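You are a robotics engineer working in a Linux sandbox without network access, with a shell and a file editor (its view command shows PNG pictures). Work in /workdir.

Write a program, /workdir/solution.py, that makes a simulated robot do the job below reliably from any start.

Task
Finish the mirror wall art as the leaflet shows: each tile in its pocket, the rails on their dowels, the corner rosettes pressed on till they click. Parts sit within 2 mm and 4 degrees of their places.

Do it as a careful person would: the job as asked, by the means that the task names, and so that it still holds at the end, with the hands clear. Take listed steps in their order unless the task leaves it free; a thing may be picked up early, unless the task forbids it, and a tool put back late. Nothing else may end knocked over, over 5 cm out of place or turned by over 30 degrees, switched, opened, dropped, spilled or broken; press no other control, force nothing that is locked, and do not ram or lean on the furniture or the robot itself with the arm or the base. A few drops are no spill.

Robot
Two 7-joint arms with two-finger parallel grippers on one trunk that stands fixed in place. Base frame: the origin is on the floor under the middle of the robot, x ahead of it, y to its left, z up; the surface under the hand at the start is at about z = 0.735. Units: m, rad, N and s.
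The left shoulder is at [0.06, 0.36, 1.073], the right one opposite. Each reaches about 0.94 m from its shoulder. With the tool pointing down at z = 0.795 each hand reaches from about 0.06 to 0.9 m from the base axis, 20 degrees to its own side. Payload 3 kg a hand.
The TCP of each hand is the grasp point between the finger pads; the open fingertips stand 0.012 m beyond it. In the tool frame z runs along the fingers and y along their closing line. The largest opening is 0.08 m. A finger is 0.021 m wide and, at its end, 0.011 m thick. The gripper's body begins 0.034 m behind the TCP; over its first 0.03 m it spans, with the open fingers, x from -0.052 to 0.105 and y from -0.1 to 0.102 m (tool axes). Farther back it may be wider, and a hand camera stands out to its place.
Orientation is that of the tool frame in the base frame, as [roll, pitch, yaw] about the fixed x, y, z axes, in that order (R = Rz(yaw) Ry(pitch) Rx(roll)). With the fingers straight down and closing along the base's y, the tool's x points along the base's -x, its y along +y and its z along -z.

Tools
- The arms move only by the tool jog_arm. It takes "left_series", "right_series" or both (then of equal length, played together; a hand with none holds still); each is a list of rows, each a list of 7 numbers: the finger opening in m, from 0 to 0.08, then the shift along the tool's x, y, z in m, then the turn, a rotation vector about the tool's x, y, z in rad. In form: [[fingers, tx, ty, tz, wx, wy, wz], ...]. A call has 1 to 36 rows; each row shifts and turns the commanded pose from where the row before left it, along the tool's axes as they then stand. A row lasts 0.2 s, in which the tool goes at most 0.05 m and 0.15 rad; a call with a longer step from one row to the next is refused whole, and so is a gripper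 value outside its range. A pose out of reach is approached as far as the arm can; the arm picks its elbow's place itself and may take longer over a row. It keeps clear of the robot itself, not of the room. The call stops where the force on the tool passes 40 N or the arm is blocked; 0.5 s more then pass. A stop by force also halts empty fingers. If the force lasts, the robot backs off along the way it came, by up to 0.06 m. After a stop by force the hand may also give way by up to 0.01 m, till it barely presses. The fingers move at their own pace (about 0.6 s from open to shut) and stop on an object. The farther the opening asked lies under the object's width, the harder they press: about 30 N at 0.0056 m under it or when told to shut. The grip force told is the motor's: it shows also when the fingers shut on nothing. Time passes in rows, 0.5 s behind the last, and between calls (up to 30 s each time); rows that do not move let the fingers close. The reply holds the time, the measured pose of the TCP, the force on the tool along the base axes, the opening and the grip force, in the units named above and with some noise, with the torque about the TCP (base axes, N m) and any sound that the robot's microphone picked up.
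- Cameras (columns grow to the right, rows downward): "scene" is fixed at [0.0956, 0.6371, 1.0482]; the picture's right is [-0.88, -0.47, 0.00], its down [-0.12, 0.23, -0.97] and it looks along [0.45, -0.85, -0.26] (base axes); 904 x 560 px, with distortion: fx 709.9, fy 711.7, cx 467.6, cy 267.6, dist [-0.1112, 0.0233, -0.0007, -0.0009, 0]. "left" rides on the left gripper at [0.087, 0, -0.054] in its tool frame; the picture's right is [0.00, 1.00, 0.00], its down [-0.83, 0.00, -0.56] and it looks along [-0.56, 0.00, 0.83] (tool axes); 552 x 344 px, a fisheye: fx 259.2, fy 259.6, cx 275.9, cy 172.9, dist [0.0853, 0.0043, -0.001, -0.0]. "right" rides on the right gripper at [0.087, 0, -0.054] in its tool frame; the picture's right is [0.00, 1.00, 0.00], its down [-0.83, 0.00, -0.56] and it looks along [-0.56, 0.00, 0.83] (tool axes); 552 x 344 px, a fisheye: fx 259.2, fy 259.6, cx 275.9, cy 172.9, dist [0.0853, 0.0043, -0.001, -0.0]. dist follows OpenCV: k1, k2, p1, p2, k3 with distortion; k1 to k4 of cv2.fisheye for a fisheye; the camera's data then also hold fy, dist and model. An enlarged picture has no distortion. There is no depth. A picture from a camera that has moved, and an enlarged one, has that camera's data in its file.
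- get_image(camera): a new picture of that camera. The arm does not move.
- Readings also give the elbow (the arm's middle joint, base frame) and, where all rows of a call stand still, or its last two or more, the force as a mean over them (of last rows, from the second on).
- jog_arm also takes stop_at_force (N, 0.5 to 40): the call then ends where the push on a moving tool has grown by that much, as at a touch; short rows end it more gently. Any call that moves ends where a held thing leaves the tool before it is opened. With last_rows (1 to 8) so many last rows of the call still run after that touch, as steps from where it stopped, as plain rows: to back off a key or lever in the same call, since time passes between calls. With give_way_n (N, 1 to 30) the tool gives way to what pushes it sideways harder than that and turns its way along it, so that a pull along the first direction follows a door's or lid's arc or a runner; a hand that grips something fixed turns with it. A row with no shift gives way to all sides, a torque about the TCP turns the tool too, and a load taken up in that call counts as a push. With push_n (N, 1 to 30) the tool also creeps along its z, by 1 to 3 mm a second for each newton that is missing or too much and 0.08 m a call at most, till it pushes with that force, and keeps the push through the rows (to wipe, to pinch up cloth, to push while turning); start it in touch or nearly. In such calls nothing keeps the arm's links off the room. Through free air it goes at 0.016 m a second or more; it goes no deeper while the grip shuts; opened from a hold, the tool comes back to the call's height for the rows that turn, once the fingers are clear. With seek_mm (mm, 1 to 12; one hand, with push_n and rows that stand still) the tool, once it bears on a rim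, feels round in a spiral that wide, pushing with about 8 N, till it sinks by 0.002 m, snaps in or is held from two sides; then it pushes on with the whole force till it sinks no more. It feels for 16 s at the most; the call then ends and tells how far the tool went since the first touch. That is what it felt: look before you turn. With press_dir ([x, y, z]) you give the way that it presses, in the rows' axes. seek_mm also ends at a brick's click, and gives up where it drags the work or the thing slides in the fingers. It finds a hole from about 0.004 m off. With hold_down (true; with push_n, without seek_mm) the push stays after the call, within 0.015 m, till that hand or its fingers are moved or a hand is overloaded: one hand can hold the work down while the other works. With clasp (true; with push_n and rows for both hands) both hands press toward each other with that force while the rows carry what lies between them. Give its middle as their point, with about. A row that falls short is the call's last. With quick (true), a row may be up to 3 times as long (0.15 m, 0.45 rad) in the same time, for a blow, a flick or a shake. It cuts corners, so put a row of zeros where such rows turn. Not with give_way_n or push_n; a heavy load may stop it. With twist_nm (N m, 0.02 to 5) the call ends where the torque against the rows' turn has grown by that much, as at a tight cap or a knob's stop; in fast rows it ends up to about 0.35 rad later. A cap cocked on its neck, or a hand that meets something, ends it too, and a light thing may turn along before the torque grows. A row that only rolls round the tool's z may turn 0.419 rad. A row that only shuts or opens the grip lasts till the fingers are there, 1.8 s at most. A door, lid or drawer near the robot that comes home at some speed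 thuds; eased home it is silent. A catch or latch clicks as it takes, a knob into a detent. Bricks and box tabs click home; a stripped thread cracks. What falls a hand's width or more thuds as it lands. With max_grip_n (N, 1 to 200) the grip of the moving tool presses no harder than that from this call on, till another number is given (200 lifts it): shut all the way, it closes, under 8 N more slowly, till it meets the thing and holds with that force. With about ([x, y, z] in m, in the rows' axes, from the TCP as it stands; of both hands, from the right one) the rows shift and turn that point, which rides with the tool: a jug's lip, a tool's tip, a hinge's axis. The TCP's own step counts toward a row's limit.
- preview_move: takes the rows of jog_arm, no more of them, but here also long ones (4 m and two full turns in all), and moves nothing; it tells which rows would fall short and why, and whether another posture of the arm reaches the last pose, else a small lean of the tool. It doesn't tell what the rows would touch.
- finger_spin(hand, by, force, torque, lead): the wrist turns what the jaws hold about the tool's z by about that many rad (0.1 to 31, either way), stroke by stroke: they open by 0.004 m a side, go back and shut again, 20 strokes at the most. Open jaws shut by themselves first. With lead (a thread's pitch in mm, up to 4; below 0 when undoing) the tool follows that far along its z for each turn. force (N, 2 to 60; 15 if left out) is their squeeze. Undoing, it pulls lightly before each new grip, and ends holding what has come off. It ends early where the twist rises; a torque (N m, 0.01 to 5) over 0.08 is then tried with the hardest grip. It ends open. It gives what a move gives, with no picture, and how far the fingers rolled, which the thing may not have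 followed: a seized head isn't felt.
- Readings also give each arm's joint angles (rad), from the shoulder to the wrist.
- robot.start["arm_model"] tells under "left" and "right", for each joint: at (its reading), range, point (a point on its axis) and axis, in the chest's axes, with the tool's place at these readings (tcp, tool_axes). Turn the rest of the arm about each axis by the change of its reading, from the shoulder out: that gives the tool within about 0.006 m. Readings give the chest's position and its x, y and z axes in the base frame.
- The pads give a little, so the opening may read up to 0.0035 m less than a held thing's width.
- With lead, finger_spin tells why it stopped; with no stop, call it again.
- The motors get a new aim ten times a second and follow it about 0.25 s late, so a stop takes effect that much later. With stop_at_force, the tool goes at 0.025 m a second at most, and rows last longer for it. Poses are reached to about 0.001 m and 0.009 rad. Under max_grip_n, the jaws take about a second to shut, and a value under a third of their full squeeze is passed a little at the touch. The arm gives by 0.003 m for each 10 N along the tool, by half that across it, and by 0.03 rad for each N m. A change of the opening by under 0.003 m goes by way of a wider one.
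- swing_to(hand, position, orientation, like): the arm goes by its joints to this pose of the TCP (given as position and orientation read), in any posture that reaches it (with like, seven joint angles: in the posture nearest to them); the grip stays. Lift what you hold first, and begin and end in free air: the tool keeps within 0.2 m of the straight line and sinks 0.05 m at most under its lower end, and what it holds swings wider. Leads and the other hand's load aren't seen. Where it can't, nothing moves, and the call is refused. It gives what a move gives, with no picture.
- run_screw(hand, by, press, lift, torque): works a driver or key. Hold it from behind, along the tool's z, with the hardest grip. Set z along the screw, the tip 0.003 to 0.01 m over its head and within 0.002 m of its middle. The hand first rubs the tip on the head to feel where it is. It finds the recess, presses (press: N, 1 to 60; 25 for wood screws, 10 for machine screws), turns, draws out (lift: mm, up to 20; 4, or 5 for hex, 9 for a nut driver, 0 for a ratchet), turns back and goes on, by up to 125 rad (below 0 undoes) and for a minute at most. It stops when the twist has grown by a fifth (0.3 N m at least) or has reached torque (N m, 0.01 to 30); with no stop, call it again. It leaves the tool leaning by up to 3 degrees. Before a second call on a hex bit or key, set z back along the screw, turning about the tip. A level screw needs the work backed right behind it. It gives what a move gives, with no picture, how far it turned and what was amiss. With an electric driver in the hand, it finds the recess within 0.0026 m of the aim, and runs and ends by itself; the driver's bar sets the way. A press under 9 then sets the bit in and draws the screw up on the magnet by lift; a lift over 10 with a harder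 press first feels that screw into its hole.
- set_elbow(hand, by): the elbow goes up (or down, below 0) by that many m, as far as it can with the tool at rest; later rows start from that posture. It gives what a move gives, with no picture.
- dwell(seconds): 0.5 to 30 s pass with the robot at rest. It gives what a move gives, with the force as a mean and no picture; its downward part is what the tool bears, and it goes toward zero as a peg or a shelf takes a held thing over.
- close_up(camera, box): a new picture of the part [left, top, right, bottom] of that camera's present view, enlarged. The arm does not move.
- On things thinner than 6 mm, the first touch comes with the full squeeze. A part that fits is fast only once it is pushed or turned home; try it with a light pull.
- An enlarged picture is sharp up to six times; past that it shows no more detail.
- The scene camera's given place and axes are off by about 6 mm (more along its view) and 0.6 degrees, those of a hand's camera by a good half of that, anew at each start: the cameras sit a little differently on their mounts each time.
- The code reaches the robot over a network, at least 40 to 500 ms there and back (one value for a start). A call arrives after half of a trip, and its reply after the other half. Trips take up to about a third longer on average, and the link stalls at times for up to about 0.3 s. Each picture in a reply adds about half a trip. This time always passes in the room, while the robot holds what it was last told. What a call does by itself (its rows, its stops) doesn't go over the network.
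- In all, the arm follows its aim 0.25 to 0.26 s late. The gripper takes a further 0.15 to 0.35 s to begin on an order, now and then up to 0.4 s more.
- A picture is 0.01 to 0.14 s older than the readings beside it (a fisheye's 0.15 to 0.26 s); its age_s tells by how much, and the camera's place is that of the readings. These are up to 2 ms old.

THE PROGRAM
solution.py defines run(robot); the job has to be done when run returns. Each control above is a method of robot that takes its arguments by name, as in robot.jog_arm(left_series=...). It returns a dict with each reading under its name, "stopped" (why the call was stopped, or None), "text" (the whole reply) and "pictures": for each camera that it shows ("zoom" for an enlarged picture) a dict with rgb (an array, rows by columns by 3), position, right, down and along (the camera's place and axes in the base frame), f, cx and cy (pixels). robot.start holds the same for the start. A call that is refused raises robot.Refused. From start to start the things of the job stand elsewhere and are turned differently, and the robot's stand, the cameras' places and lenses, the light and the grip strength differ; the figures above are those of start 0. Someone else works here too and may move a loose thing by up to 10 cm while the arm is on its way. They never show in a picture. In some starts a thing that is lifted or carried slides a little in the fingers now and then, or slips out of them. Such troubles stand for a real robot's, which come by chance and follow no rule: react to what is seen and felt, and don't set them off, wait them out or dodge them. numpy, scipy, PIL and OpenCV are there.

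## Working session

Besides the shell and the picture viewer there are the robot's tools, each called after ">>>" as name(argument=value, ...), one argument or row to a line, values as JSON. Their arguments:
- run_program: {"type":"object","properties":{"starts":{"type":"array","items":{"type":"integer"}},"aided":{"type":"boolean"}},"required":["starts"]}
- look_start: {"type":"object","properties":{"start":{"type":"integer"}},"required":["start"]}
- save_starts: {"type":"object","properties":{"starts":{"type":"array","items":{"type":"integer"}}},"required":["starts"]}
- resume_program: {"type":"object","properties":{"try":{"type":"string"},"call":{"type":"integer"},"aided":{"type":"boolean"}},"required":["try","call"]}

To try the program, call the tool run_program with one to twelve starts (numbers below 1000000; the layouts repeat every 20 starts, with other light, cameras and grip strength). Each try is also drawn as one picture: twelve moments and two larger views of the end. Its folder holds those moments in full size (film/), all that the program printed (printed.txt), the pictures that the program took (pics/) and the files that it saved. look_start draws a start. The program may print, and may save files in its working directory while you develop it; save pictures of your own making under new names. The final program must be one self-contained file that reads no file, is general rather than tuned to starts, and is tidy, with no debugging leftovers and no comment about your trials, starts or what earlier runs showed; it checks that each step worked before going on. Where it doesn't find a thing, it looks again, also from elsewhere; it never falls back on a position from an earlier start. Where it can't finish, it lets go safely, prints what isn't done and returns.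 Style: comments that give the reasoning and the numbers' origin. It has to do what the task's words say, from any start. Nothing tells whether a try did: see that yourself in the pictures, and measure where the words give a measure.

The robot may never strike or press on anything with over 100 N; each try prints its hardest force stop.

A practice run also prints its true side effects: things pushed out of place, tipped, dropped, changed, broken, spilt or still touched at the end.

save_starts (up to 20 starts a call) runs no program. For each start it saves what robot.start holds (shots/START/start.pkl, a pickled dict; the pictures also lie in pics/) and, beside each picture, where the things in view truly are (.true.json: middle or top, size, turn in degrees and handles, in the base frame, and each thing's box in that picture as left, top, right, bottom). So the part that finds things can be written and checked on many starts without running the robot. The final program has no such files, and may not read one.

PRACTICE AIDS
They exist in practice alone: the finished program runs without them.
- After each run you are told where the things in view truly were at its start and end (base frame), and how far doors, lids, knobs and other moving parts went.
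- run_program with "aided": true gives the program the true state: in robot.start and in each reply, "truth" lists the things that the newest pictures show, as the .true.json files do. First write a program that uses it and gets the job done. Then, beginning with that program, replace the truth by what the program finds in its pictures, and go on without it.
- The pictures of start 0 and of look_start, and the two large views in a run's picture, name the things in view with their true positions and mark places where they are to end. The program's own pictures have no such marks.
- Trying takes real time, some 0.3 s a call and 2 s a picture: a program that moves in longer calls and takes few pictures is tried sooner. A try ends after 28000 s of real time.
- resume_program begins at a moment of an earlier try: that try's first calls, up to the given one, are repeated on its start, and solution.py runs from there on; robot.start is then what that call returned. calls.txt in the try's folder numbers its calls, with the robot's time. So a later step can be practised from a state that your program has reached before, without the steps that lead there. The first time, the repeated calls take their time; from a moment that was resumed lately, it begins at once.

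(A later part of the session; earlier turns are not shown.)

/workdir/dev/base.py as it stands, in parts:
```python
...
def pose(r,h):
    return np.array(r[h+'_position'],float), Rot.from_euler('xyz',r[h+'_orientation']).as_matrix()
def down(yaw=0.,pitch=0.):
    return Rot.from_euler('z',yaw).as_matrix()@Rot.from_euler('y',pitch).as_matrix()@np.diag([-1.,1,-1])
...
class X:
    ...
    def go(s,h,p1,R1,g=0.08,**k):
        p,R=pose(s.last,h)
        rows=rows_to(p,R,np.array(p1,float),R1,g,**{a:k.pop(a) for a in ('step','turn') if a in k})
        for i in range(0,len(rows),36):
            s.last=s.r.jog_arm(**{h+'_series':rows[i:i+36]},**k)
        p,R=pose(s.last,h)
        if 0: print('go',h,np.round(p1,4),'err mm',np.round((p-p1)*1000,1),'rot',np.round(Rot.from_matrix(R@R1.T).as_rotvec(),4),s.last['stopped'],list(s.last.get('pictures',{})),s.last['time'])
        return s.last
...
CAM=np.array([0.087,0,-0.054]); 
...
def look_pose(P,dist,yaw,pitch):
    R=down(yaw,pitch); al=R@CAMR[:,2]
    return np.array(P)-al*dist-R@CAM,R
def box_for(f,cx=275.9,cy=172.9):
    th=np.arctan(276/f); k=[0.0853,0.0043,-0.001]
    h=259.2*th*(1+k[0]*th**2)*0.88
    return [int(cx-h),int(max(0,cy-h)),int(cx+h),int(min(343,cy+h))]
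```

>>> run_program(
  starts=[1,8],
  aided=true,
)

```text
start 1: the program ran to its end; ended at 23 s after 13 calls; force stops 0; side effects: none; picture: runs/008_start1/film.png
truly, at the start (base frame, m): painted art panel middle [0.415, -0.267, 0.745], turned -93.0 degrees; gold mirror tile middle [0.424, 0.177, 0.742], turned -62.0 degrees; black mirror tile middle [0.584, 0.0, 0.742], turned -149.0 degrees; silver mirror tile middle [0.719, 0.025, 0.742], turned 3.0 degrees; silver mirror tile middle [0.347, 0.128, 0.742], turned 58.0 degrees; gold mirror tile middle [0.442, -0.042, 0.742], turned 76.0 degrees; silver mirror tile middle [0.448, 0.098, 0.742], turned -109.0 degrees; black mirror tile middle [0.599, -0.108, 0.742], turned 162.0 degrees; black mirror tile middle [0.612, 0.095, 0.742], turned 164.0 degrees; silver mirror tile middle [0.375, 0.043, 0.742], turned -31.0 degrees; gold mirror tile middle [0.334, -0.058, 0.742], turned -149.0 degrees; long frame rail middle [0.524, -0.459, 0.746], turned 177.0 degrees; long frame rail middle [0.401, -0.521, 0.746], turned 178.0 degrees; short frame rail middle [0.388, -0.579, 0.746], turned 8.0 degrees; short frame rail middle [0.466, -0.654, 0.746], turned -161.0 degrees; corner rosette middle [0.511, -0.038, 0.754], turned 111.0 degrees
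truly, at the end (base frame, m): painted art panel middle [0.415, -0.267, 0.745], turned -93.0 degrees; gold mirror tile middle [0.424, 0.177, 0.742], turned -62.0 degrees; black mirror tile middle [0.584, 0.0, 0.742], turned -149.0 degrees; silver mirror tile middle [0.719, 0.025, 0.742], turned 3.0 degrees; silver mirror tile middle [0.347, 0.128, 0.742], turned 58.0 degrees; gold mirror tile middle [0.442, -0.042, 0.742], turned 76.0 degrees; silver mirror tile middle [0.448, 0.098, 0.742], turned -109.0 degrees; black mirror tile middle [0.599, -0.108, 0.742], turned 162.0 degrees; black mirror tile middle [0.612, 0.095, 0.742], turned 164.0 degrees; silver mirror tile middle [0.375, 0.043, 0.742], turned -31.0 degrees; gold mirror tile middle [0.334, -0.058, 0.742], turned -149.0 degrees; long frame rail middle [0.524, -0.459, 0.746], turned 177.0 degrees; long frame rail middle [0.401, -0.521, 0.746], turned 178.0 degrees; short frame rail middle [0.388, -0.579, 0.746], turned 8.0 degrees; short frame rail middle [0.466, -0.654, 0.746], turned -161.0 degrees; corner rosette middle [0.511, -0.038, 0.754], turned 111.0 degrees
[0.5221, -0.5522, 0.8442] [ 0.52   -0.5396  0.8364] stopped in row 6 (right hand): the arm was blocked (hand on something outside); the commanded pose is now the measured one [0.4, -0.1, 0.4]
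[0.5215, -0.524, 0.8291] None [-0.1, 0.4, 1.0]
[([0.388, -0.579, 0.746], 8.0, 0), ([0.466, -0.654, 0.746], -161.0, 0)]
time: 14.9
left_position: [0.3494, 0.3012, 1.0512]
left_orientation: [-3.141, 0.0, -3.14]
left_ft_force: [0.5, -1.1, -0.5]
left_wrist_torque: [0.01, -0.02, 0.05]
left_grip_width: 0.0799
left_grip_force: 0.1
left_joint angles: [0.272, -0.82, -0.068, 2.834, -0.056, 1.127, 0.25]
left_elbow: [-0.1057, 0
[0.5205, -0.4959, 0.8137] None [0.4, -0.6, -1.2]
[([0.388, -0.579, 0.746], 8.0, 0), ([0.466, -0.654, 0.746], -161.0, 0)]
[0.5202, -0.4676, 0.7988] None [0.1, 0.9, -0.2]
[([0.388, -0.579, 0.746], 8.0, 0), ([0.466, -0.654, 0.746], -161.0, 0)]

start 8: the program ran to its end; ended at 25 s after 13 calls; force stops 0; side effects: none; picture: runs/008_start8/film.png
truly, at the start (base frame, m): painted art panel middle [0.555, -0.289, 0.745], turned -88.0 degrees; gold mirror tile middle [0.697, 0.117, 0.742], turned -25.0 degrees; black mirror tile middle [0.664, -0.046, 0.742], turned 164.0 degrees; silver mirror tile middle [0.858, 0.022, 0.742], turned -170.0 degrees; silver mirror tile middle [0.741, 0.005, 0.742], turned -115.0 degrees; gold mirror tile middle [0.55, 0.002, 0.742], turned 86.0 degrees; silver mirror tile middle [0.603, 0.069, 0.742], turned 174.0 degrees; black mirror tile middle [0.464, 0.091, 0.742], turned -104.0 degrees; black mirror tile middle [0.527, 0.178, 0.742], turned -146.0 degrees; silver mirror tile middle [0.562, -0.076, 0.742], turned -179.0 degrees; gold mirror tile middle [0.532, 0.089, 0.742], turned 122.0 degrees; long frame rail middle [0.626, -0.475, 0.746], turned -1.0 degrees; long frame rail middle [0.632, -0.53, 0.746], turned -3.0 degrees; short frame rail middle [0.635, -0.58, 0.746], turned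 6.0 degrees; short frame rail middle [0.605, -0.63, 0.746], turned 2.0 degrees; corner rosette middle [0.715, -0.238, 0.754], turned 88.0 degrees
truly, at the end (base frame, m): painted art panel middle [0.555, -0.289, 0.745], turned -88.0 degrees; gold mirror tile middle [0.697, 0.117, 0.742], turned -25.0 degrees; black mirror tile middle [0.664, -0.046, 0.742], turned 164.0 degrees; silver mirror tile middle [0.858, 0.022, 0.742], turned -170.0 degrees; silver mirror tile middle [0.741, 0.005, 0.742], turned -115.0 degrees; gold mirror tile middle [0.55, 0.002, 0.742], turned 86.0 degrees; silver mirror tile middle [0.603, 0.069, 0.742], turned 174.0 degrees; black mirror tile middle [0.464, 0.091, 0.742], turned -104.0 degrees; black mirror tile middle [0.527, 0.178, 0.742], turned -146.0 degrees; silver mirror tile middle [0.562, -0.076, 0.742], turned -179.0 degrees; gold mirror tile middle [0.532, 0.089, 0.742], turned 122.0 degrees; long frame rail middle [0.626, -0.475, 0.746], turned -1.0 degrees; long frame rail middle [0.632, -0.53, 0.746], turned -3.0 degrees; short frame rail middle [0.635, -0.58, 0.746], turned 6.0 degrees; short frame rail middle [0.605, -0.63, 0.746], turned 2.0 degrees; corner rosette middle [0.715, -0.238, 0.754], turned 88.0 degrees
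[0.6146, -0.5624, 0.8416] [ 0.6144 -0.5496  0.8338] stopped in row 6 (right hand): the arm was blocked (hand on something outside); the commanded pose is now the measured one [0.1, 0.0, -0.4]
[0.6138, -0.5353, 0.8244] None [-0.6, -0.2, 0.5]
[([0.635, -0.58, 0.746], 6.0, 0), ([0.605, -0.63, 0.746], 2.0, 0)]
time: 15.6
left_position: [0.3512, 0.3014, 1.0484]
left_orientation: [-3.141, 0.0, -3.142]
left_ft_force: [-0.2, 0.6, -0.1]
left_wrist_torque: [-0.03, -0.01, 0.02]
left_grip_width: 0.0799
left_grip_force: 0.1
left_joint angles: [0.288, -0.812, -0.087, 2.836, -0.072, 1.117, 0.26]
left_elbow: [-0.1053
[0.6128, -0.5083, 0.8063] None [0.5, 0.5, -0.4]
[([0.635, -0.58, 0.746], 6.0, 0), ([0.605, -0.63, 0.746], 2.0, 0)]
[0.6129, -0.4805, 0.7903] None [0.6, 0.0, 0.6]
[([0.635, -0.58, 0.746], 6.0, 0), ([0.605, -0.63, 0.746], 2.0, 0)]
```

```bash
cd /workdir; sed -i 's/th=0.38/th=-0.38/; /if i==0: print/d' solution.py
```

```text
(no output)
```

>>> run_program(
  starts=[1],
  aided=true,
)

```text
start 1: the program ran to its end; ended at 22 s after 12 calls; force stops 0; side effects: none; picture: runs/009_start1/film.png
truly, at the start (base frame, m): painted art panel middle [0.415, -0.267, 0.745], turned -93.0 degrees; gold mirror tile middle [0.424, 0.177, 0.742], turned -62.0 degrees; black mirror tile middle [0.584, 0.0, 0.742], turned -149.0 degrees; silver mirror tile middle [0.719, 0.025, 0.742], turned 3.0 degrees; silver mirror tile middle [0.347, 0.128, 0.742], turned 58.0 degrees; gold mirror tile middle [0.442, -0.042, 0.742], turned 76.0 degrees; silver mirror tile middle [0.448, 0.098, 0.742], turned -109.0 degrees; black mirror tile middle [0.599, -0.108, 0.742], turned 162.0 degrees; black mirror tile middle [0.612, 0.095, 0.742], turned 164.0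 degrees; silver mirror tile middle [0.375, 0.043, 0.742], turned -31.0 degrees; gold mirror tile middle [0.334, -0.058, 0.742], turned -149.0 degrees; long frame rail middle [0.524, -0.459, 0.746], turned 177.0 degrees; long frame rail middle [0.401, -0.521, 0.746], turned 178.0 degrees; short frame rail middle [0.388, -0.579, 0.746], turned 8.0 degrees; short frame rail middle [0.466, -0.654, 0.746], turned -161.0 degrees; corner rosette middle [0.511, -0.038, 0.754], turned 111.0 degrees
truly, at the end (base frame, m): painted art panel middle [0.415, -0.267, 0.745], turned -93.0 degrees; gold mirror tile middle [0.424, 0.177, 0.742], turned -62.0 degrees; black mirror tile middle [0.584, 0.0, 0.742], turned -149.0 degrees; silver mirror tile middle [0.719, 0.025, 0.742], turned 3.0 degrees; silver mirror tile middle [0.347, 0.128, 0.742], turned 58.0 degrees; gold mirror tile middle [0.442, -0.042, 0.742], turned 76.0 degrees; silver mirror tile middle [0.448, 0.098, 0.742], turned -109.0 degrees; black mirror tile middle [0.599, -0.108, 0.742], turned 162.0 degrees; black mirror tile middle [0.612, 0.095, 0.742], turned 164.0 degrees; silver mirror tile middle [0.375, 0.043, 0.742], turned -31.0 degrees; gold mirror tile middle [0.334, -0.058, 0.742], turned -149.0 degrees; long frame rail middle [0.524, -0.459, 0.746], turned 177.0 degrees; long frame rail middle [0.401, -0.521, 0.746], turned 178.0 degrees; short frame rail middle [0.388, -0.579, 0.746], turned 8.0 degrees; short frame rail middle [0.475, -0.626, 0.746], turned -153.0 degrees; corner rosette middle [0.511, -0.038, 0.754], turned 111.0 degrees
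[0.5139, -0.6456, 0.7719] [ 0.5133 -0.6417  0.7574] stopped in row 12 (right hand): the force on the tool changed by as much as was asked; the commanded pose now lies on the row's line, as far along as the tool got [-0.5, -0.1, 0.6]
[0.5145, -0.6176, 0.772] None [-1.0, -0.8, 2.9]
[([0.388, -0.579, 0.746], 8.0, 0), ([0.47, -0.635, 0.746], -155.0, 0)]
[0.5146, -0.5886, 0.7721] None [0.5, -0.1, 0.1]
[([0.388, -0.579, 0.746], 8.0, 0), ([0.475, -0.626, 0.746], -153.0, 0)]
[0.5148, -0.5609, 0.7569] None [-0.2, -0.6, -0.7]
[([0.388, -0.579, 0.746], 8.0, 0), ([0.475, -0.626, 0.746], -153.0, 0)]
```

```bash
cd /workdir; cat dev/base.py > solution.py; cat >> solution.py <<'E'
def run(robot):
    x=X(robot)
    np.set_printoptions(suppress=True,linewidth=200,precision=4)
    def things():
        T=robot.get_image(camera='scene')['truth']; return T if isinstance(T,list) else T['things']
    x.go('left',[0.35,0.35,1.05],down())
    T=things()
    def drag(i,th,F,off,L,g=0.0,yaw=None,step=0.004):
        nonlocal T
        t=T[i]; c=np.array(t['centre']); a=np.radians((t['yaw']+90)%180-90) if yaw is None else yaw; n=np.array([-np.sin(a),np.cos(a),0])
        R=down(-np.pi/2+a,th); edge=np.array([0.008 if th<0 else -0.008 if th>0 else 0,0,0.012])
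        P=c+n*off; P[2]=t['foot_top_z'][1]
        p,_=pose(x.last,'right'); x.go('right',[p[0],p[1],0.83],pose(x.last,'right')[1],g=g)
        x.go('right',P-R@edge+[0,0,0.06],R,g=g)
        x.go('right',P-R@edge+[0,0,0.006],R,g=g)
        r=x.go('right',P-R@edge+[0,0,-0.005],R,g=g,step=0.002,stop_at_force=2); p0=np.array(r['right_position'])
        k=int(abs(L)/step); v=R.T@(n*L/k)
        r=x.last=robot.jog_arm(right_series=[[g,0,0,0,0,0,0]]*4+[[g,*v,0,0,0]]*k,push_n=F,press_dir=list(R.T@[0,0,-1]))
        T=things(); u=T[i]
        print(t['name'][:6],'th',th,'F',F,'off',off,'g',g,'z',round((p0+R@edge)[2],4),'finger',np.array(r['right_position'])-p0,'thing',np.array(u['centre'])-c,u['yaw']-t['yaw'],u['tilt'],r['right_ft_force'],r['stopped'])
    x.go('right',[0.5,-0.45,0.9],down(-np.pi/2))
    drag(11,0,4,0,0.02); drag(11,0,4,0,-0.02,g=0.05)
    drag(11,-0.38,4,0,0.02); drag(11,-0.38,8,-0.003,-0.02); drag(11,-0.38,2.5,0,0.02,g=0.05);  drag(11,-0.38,4,0,-0.02,g=0.05,step=0.002); drag(11,-0.38,8,0,0.02,g=0.05)
    drag(11,-0.38,6,0,-0.02,g=0.05,step=0.002)
    drag(11,0.7,5,0,0.02,g=0.05)
    drag(9,0,4,0,0.03,yaw=0); drag(9,0.6,4,0,-0.03,yaw=0); drag(9,0.6,8,0,0.03,yaw=0)
    p,R=pose(x.last,'right'); x.go('right',p+[0,0,0.05],R,g=0)
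E
```

```text
(no output)
```

>>> run_program(
  starts=[10],
  aided=true,
)

```text
start 10: the program ran to its end; ended at 95 s after 77 calls; force stops 0; side effects: none; picture: runs/010_start10/film.png
truly, at the start (base frame, m): painted art panel middle [0.563, -0.287, 0.745], turned -89.0 degrees; gold mirror tile middle [0.473, 0.12, 0.742], turned -74.0 degrees; black mirror tile middle [0.538, 0.09, 0.742], turned -20.0 degrees; silver mirror tile middle [0.548, 0.177, 0.742], turned -85.0 degrees; silver mirror tile middle [0.491, 0.016, 0.742], turned 89.0 degrees; gold mirror tile middle [0.47, -0.066, 0.742], turned -89.0 degrees; silver mirror tile middle [0.488, 0.205, 0.742], turned 62.0 degrees; black mirror tile middle [0.698, 0.066, 0.742], turned 4.0 degrees; black mirror tile middle [0.639, -0.034, 0.742], turned 3.0 degrees; silver mirror tile middle [0.778, 0.094, 0.742], turned 160.0 degrees; gold mirror tile middle [0.717, -0.016, 0.742], turned -145.0 degrees; long frame rail middle [0.582, -0.47, 0.746], turned -3.0 degrees; long frame rail middle [0.586, -0.523, 0.746], turned 0.0 degrees; short frame rail middle [0.593, -0.58, 0.746], turned 10.0 degrees; short frame rail middle [0.517, -0.633, 0.746], turned 178.0 degrees; corner rosette middle [0.551, 0.027, 0.754], turned 34.0 degrees
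truly, at the end (base frame, m): painted art panel middle [0.563, -0.287, 0.745], turned -89.0 degrees; gold mirror tile middle [0.473, 0.12, 0.742], turned -74.0 degrees; black mirror tile middle [0.538, 0.09, 0.742], turned -20.0 degrees; silver mirror tile middle [0.548, 0.177, 0.742], turned -85.0 degrees; silver mirror tile middle [0.491, 0.016, 0.742], turned 89.0 degrees; gold mirror tile middle [0.47, -0.066, 0.742], turned -89.0 degrees; silver mirror tile middle [0.488, 0.205, 0.742], turned 62.0 degrees; black mirror tile middle [0.698, 0.066, 0.742], turned 4.0 degrees; black mirror tile middle [0.639, -0.034, 0.742], turned 3.0 degrees; silver mirror tile middle [0.778, 0.094, 0.742], turned 160.0 degrees; gold mirror tile middle [0.717, -0.016, 0.742], turned -145.0 degrees; long frame rail middle [0.585, -0.472, 0.746], turned -6.0 degrees; long frame rail middle [0.625, -0.542, 0.746], turned -2.0 degrees; short frame rail middle [0.593, -0.58, 0.746], turned 10.0 degrees; short frame rail middle [0.517, -0.633, 0.746], turned 178.0 degrees; corner rosette middle [0.551, 0.027, 0.754], turned 34.0 degrees
long f th 0 F 4 off 0 g 0.0 z 0.7568 finger [0.0008 0.0189 0.0001] thing [0.001 0.017 0.   ] 1.0 0 [-1.1, -0.9, 4.0] None
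long f th 0 F 4 off 0 g 0.05 z 0.7569 finger [-0.0004 -0.0189  0.    ] thing [ 0.   -0.02  0.  ] -4.0 0 [0.1, 2.3, 5.1] None
long f th -0.38 F 4 off 0 g 0.0 z 0.758 finger [ 0.0012  0.0189 -0.0022] thing [ 0.    -0.001  0.   ] 0.0 0 [-0.3, 0.0, -0.1] None
long f th -0.38 F 8 off -0.003 g 0.0 z 0.7579 finger [-0.001  -0.0197 -0.003 ] thing [0.001 0.001 0.   ] 0.0 0 [0.1, 0.3, 0.2] None
long f th -0.38 F 2.5 off 0 g 0.05 z 0.758 finger [ 0.0022  0.0203 -0.0014] thing [-0.001 -0.002  0.   ] 0.0 0 [0.2, 0.5, -0.3] None
long f th -0.38 F 4 off 0 g 0.05 z 0.7579 finger [-0.003  -0.0191 -0.0021] thing [0.001 0.002 0.   ] 0.0 0 [0.8, 0.2, 0.5] None
long f th -0.38 F 8 off 0 g 0.05 z 0.7579 finger [ 0.0019  0.0198 -0.0044] thing [ 0.    -0.002  0.   ] 0.0 0 [0.1, 0.6, 0.3] None
long f th -0.38 F 6 off 0 g 0.05 z 0.758 finger [-0.0022 -0.0201 -0.0051] thing [0.    0.001 0.   ] 0.0 0 [0.5, 0.2, 0.0] None
long f th 0.7 F 5 off 0 g 0.05 z 0.7585 finger [ 0.0017  0.0197 -0.0016] thing [0.001 0.002 0.   ] 0.0 0 [0.4, 0.4, -0.4] None
silver th 0 F 4 off 0 g 0.0 z 0.8013 finger [-0.0013  0.0012 -0.007 ] thing [0. 0. 0.] 0.0 0 [-0.2, 0.1, 0.0] None
silver th 0.6 F 4 off 0 g 0.0 z 0.7564 finger [-0.0009 -0.0007 -0.0059] thing [0. 0. 0.] 0.0 0 [0.7, 0.8, 0.6] None
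silver th 0.6 F 8 off 0 g 0.0 z 0.7644 finger [-0.0013 -0.0003 -0.006 ] thing [0. 0. 0.] 0.0 0 [-0.4, -0.6, 0.4] None
```

```bash
cd /workdir
cat dev/base.py > solution.py; cat >> solution.py <<'E'
def cam_pose(C,yaw,pitch):
    R=down(yaw,pitch); return np.array(C)-R@CAM,R
def run(robot):
    x=X(robot); out={}
    def shot(n,h,box):
        r0=x.last=robot.dwell(seconds=0.5)
        r=robot.close_up(camera=h,box=box); z=r['pictures']['zoom']; z['read']={k:v for k,v in r0.items() if k not in('text','truth')}; z['hand']=h
        z['rgb']=cv2.imencode('.png',z['rgb'])[1]; out[n]=z
    T=robot.start['truth']; T=T if isinstance(T,list) else T['things']
    P=np.array([t for t in T if 'panel' in t['name']][0]['centre'])+[0,0,0.01]
    for h in ('left','right'):
        p,R=pose(x.last,h); x.go(h,[p[0],p[1],1.08],R)
    B=[126,0,426,290]
    x.go('left',*cam_pose([0.52,0.14,1.16],0,0.1)); shot('s0','left',B)
    x.go('left',*cam_pose([0.38,0.16,1.17],0,0.38)); shot('s1','left',B)
    x.go('left',[0.30,0.45,1.08],down())
    x.go('right',*cam_pose([0.38,-0.46,1.17],0,0.38)); shot('s2','right',B)
    x.go('right',*cam_pose([0.52,-0.44,1.16],0,0.1)); shot('s3','right',B)
    x.go('right',*cam_pose([0.52,-0.16,1.16],0,0.1)); shot('s4','right',B)
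    x.go('right',*cam_pose([0.38,-0.16,1.17],0,0.38)); shot('s5','right',B)
    for k,(yaw,pitch,d) in enumerate([(0,0.55,0.3),(1.57,0.1,0.26),(0,0.1,0.22),(-1.57,0.45,0.26)]):
        x.go('right',*look_pose(P,d,yaw,pitch)); shot(f'c{k}','right',box_for(276/(0.16/d)))
    x.go('right',[P[0],P[1],0.88],down())
    for i,t in enumerate(T):
        c=np.array(t['centre'])
        if ('tile' in t['name'] or 'rosette' in t['name']) and np.hypot(c[0]-0.06,c[1]+0.36)<0.77 and c[0]<P[0]+0.16:
            yaw=np.radians((t['yaw']+90)%180-90) if c[0]<P[0]+0.05 and 'tile' in t['name'] else 0
            x.go('right',[c[0],c[1],0.825],down(yaw)); shot(f't{i}','right',[191,88,361,258]); out[f't{i}']['thing']=t
    p,R=pose(x.last,'right'); x.go('right',[P[0],P[1],0.9],down())
    pickle.dump(out,open('survey.pkl','wb'))
E
```

```text
(no output)
```

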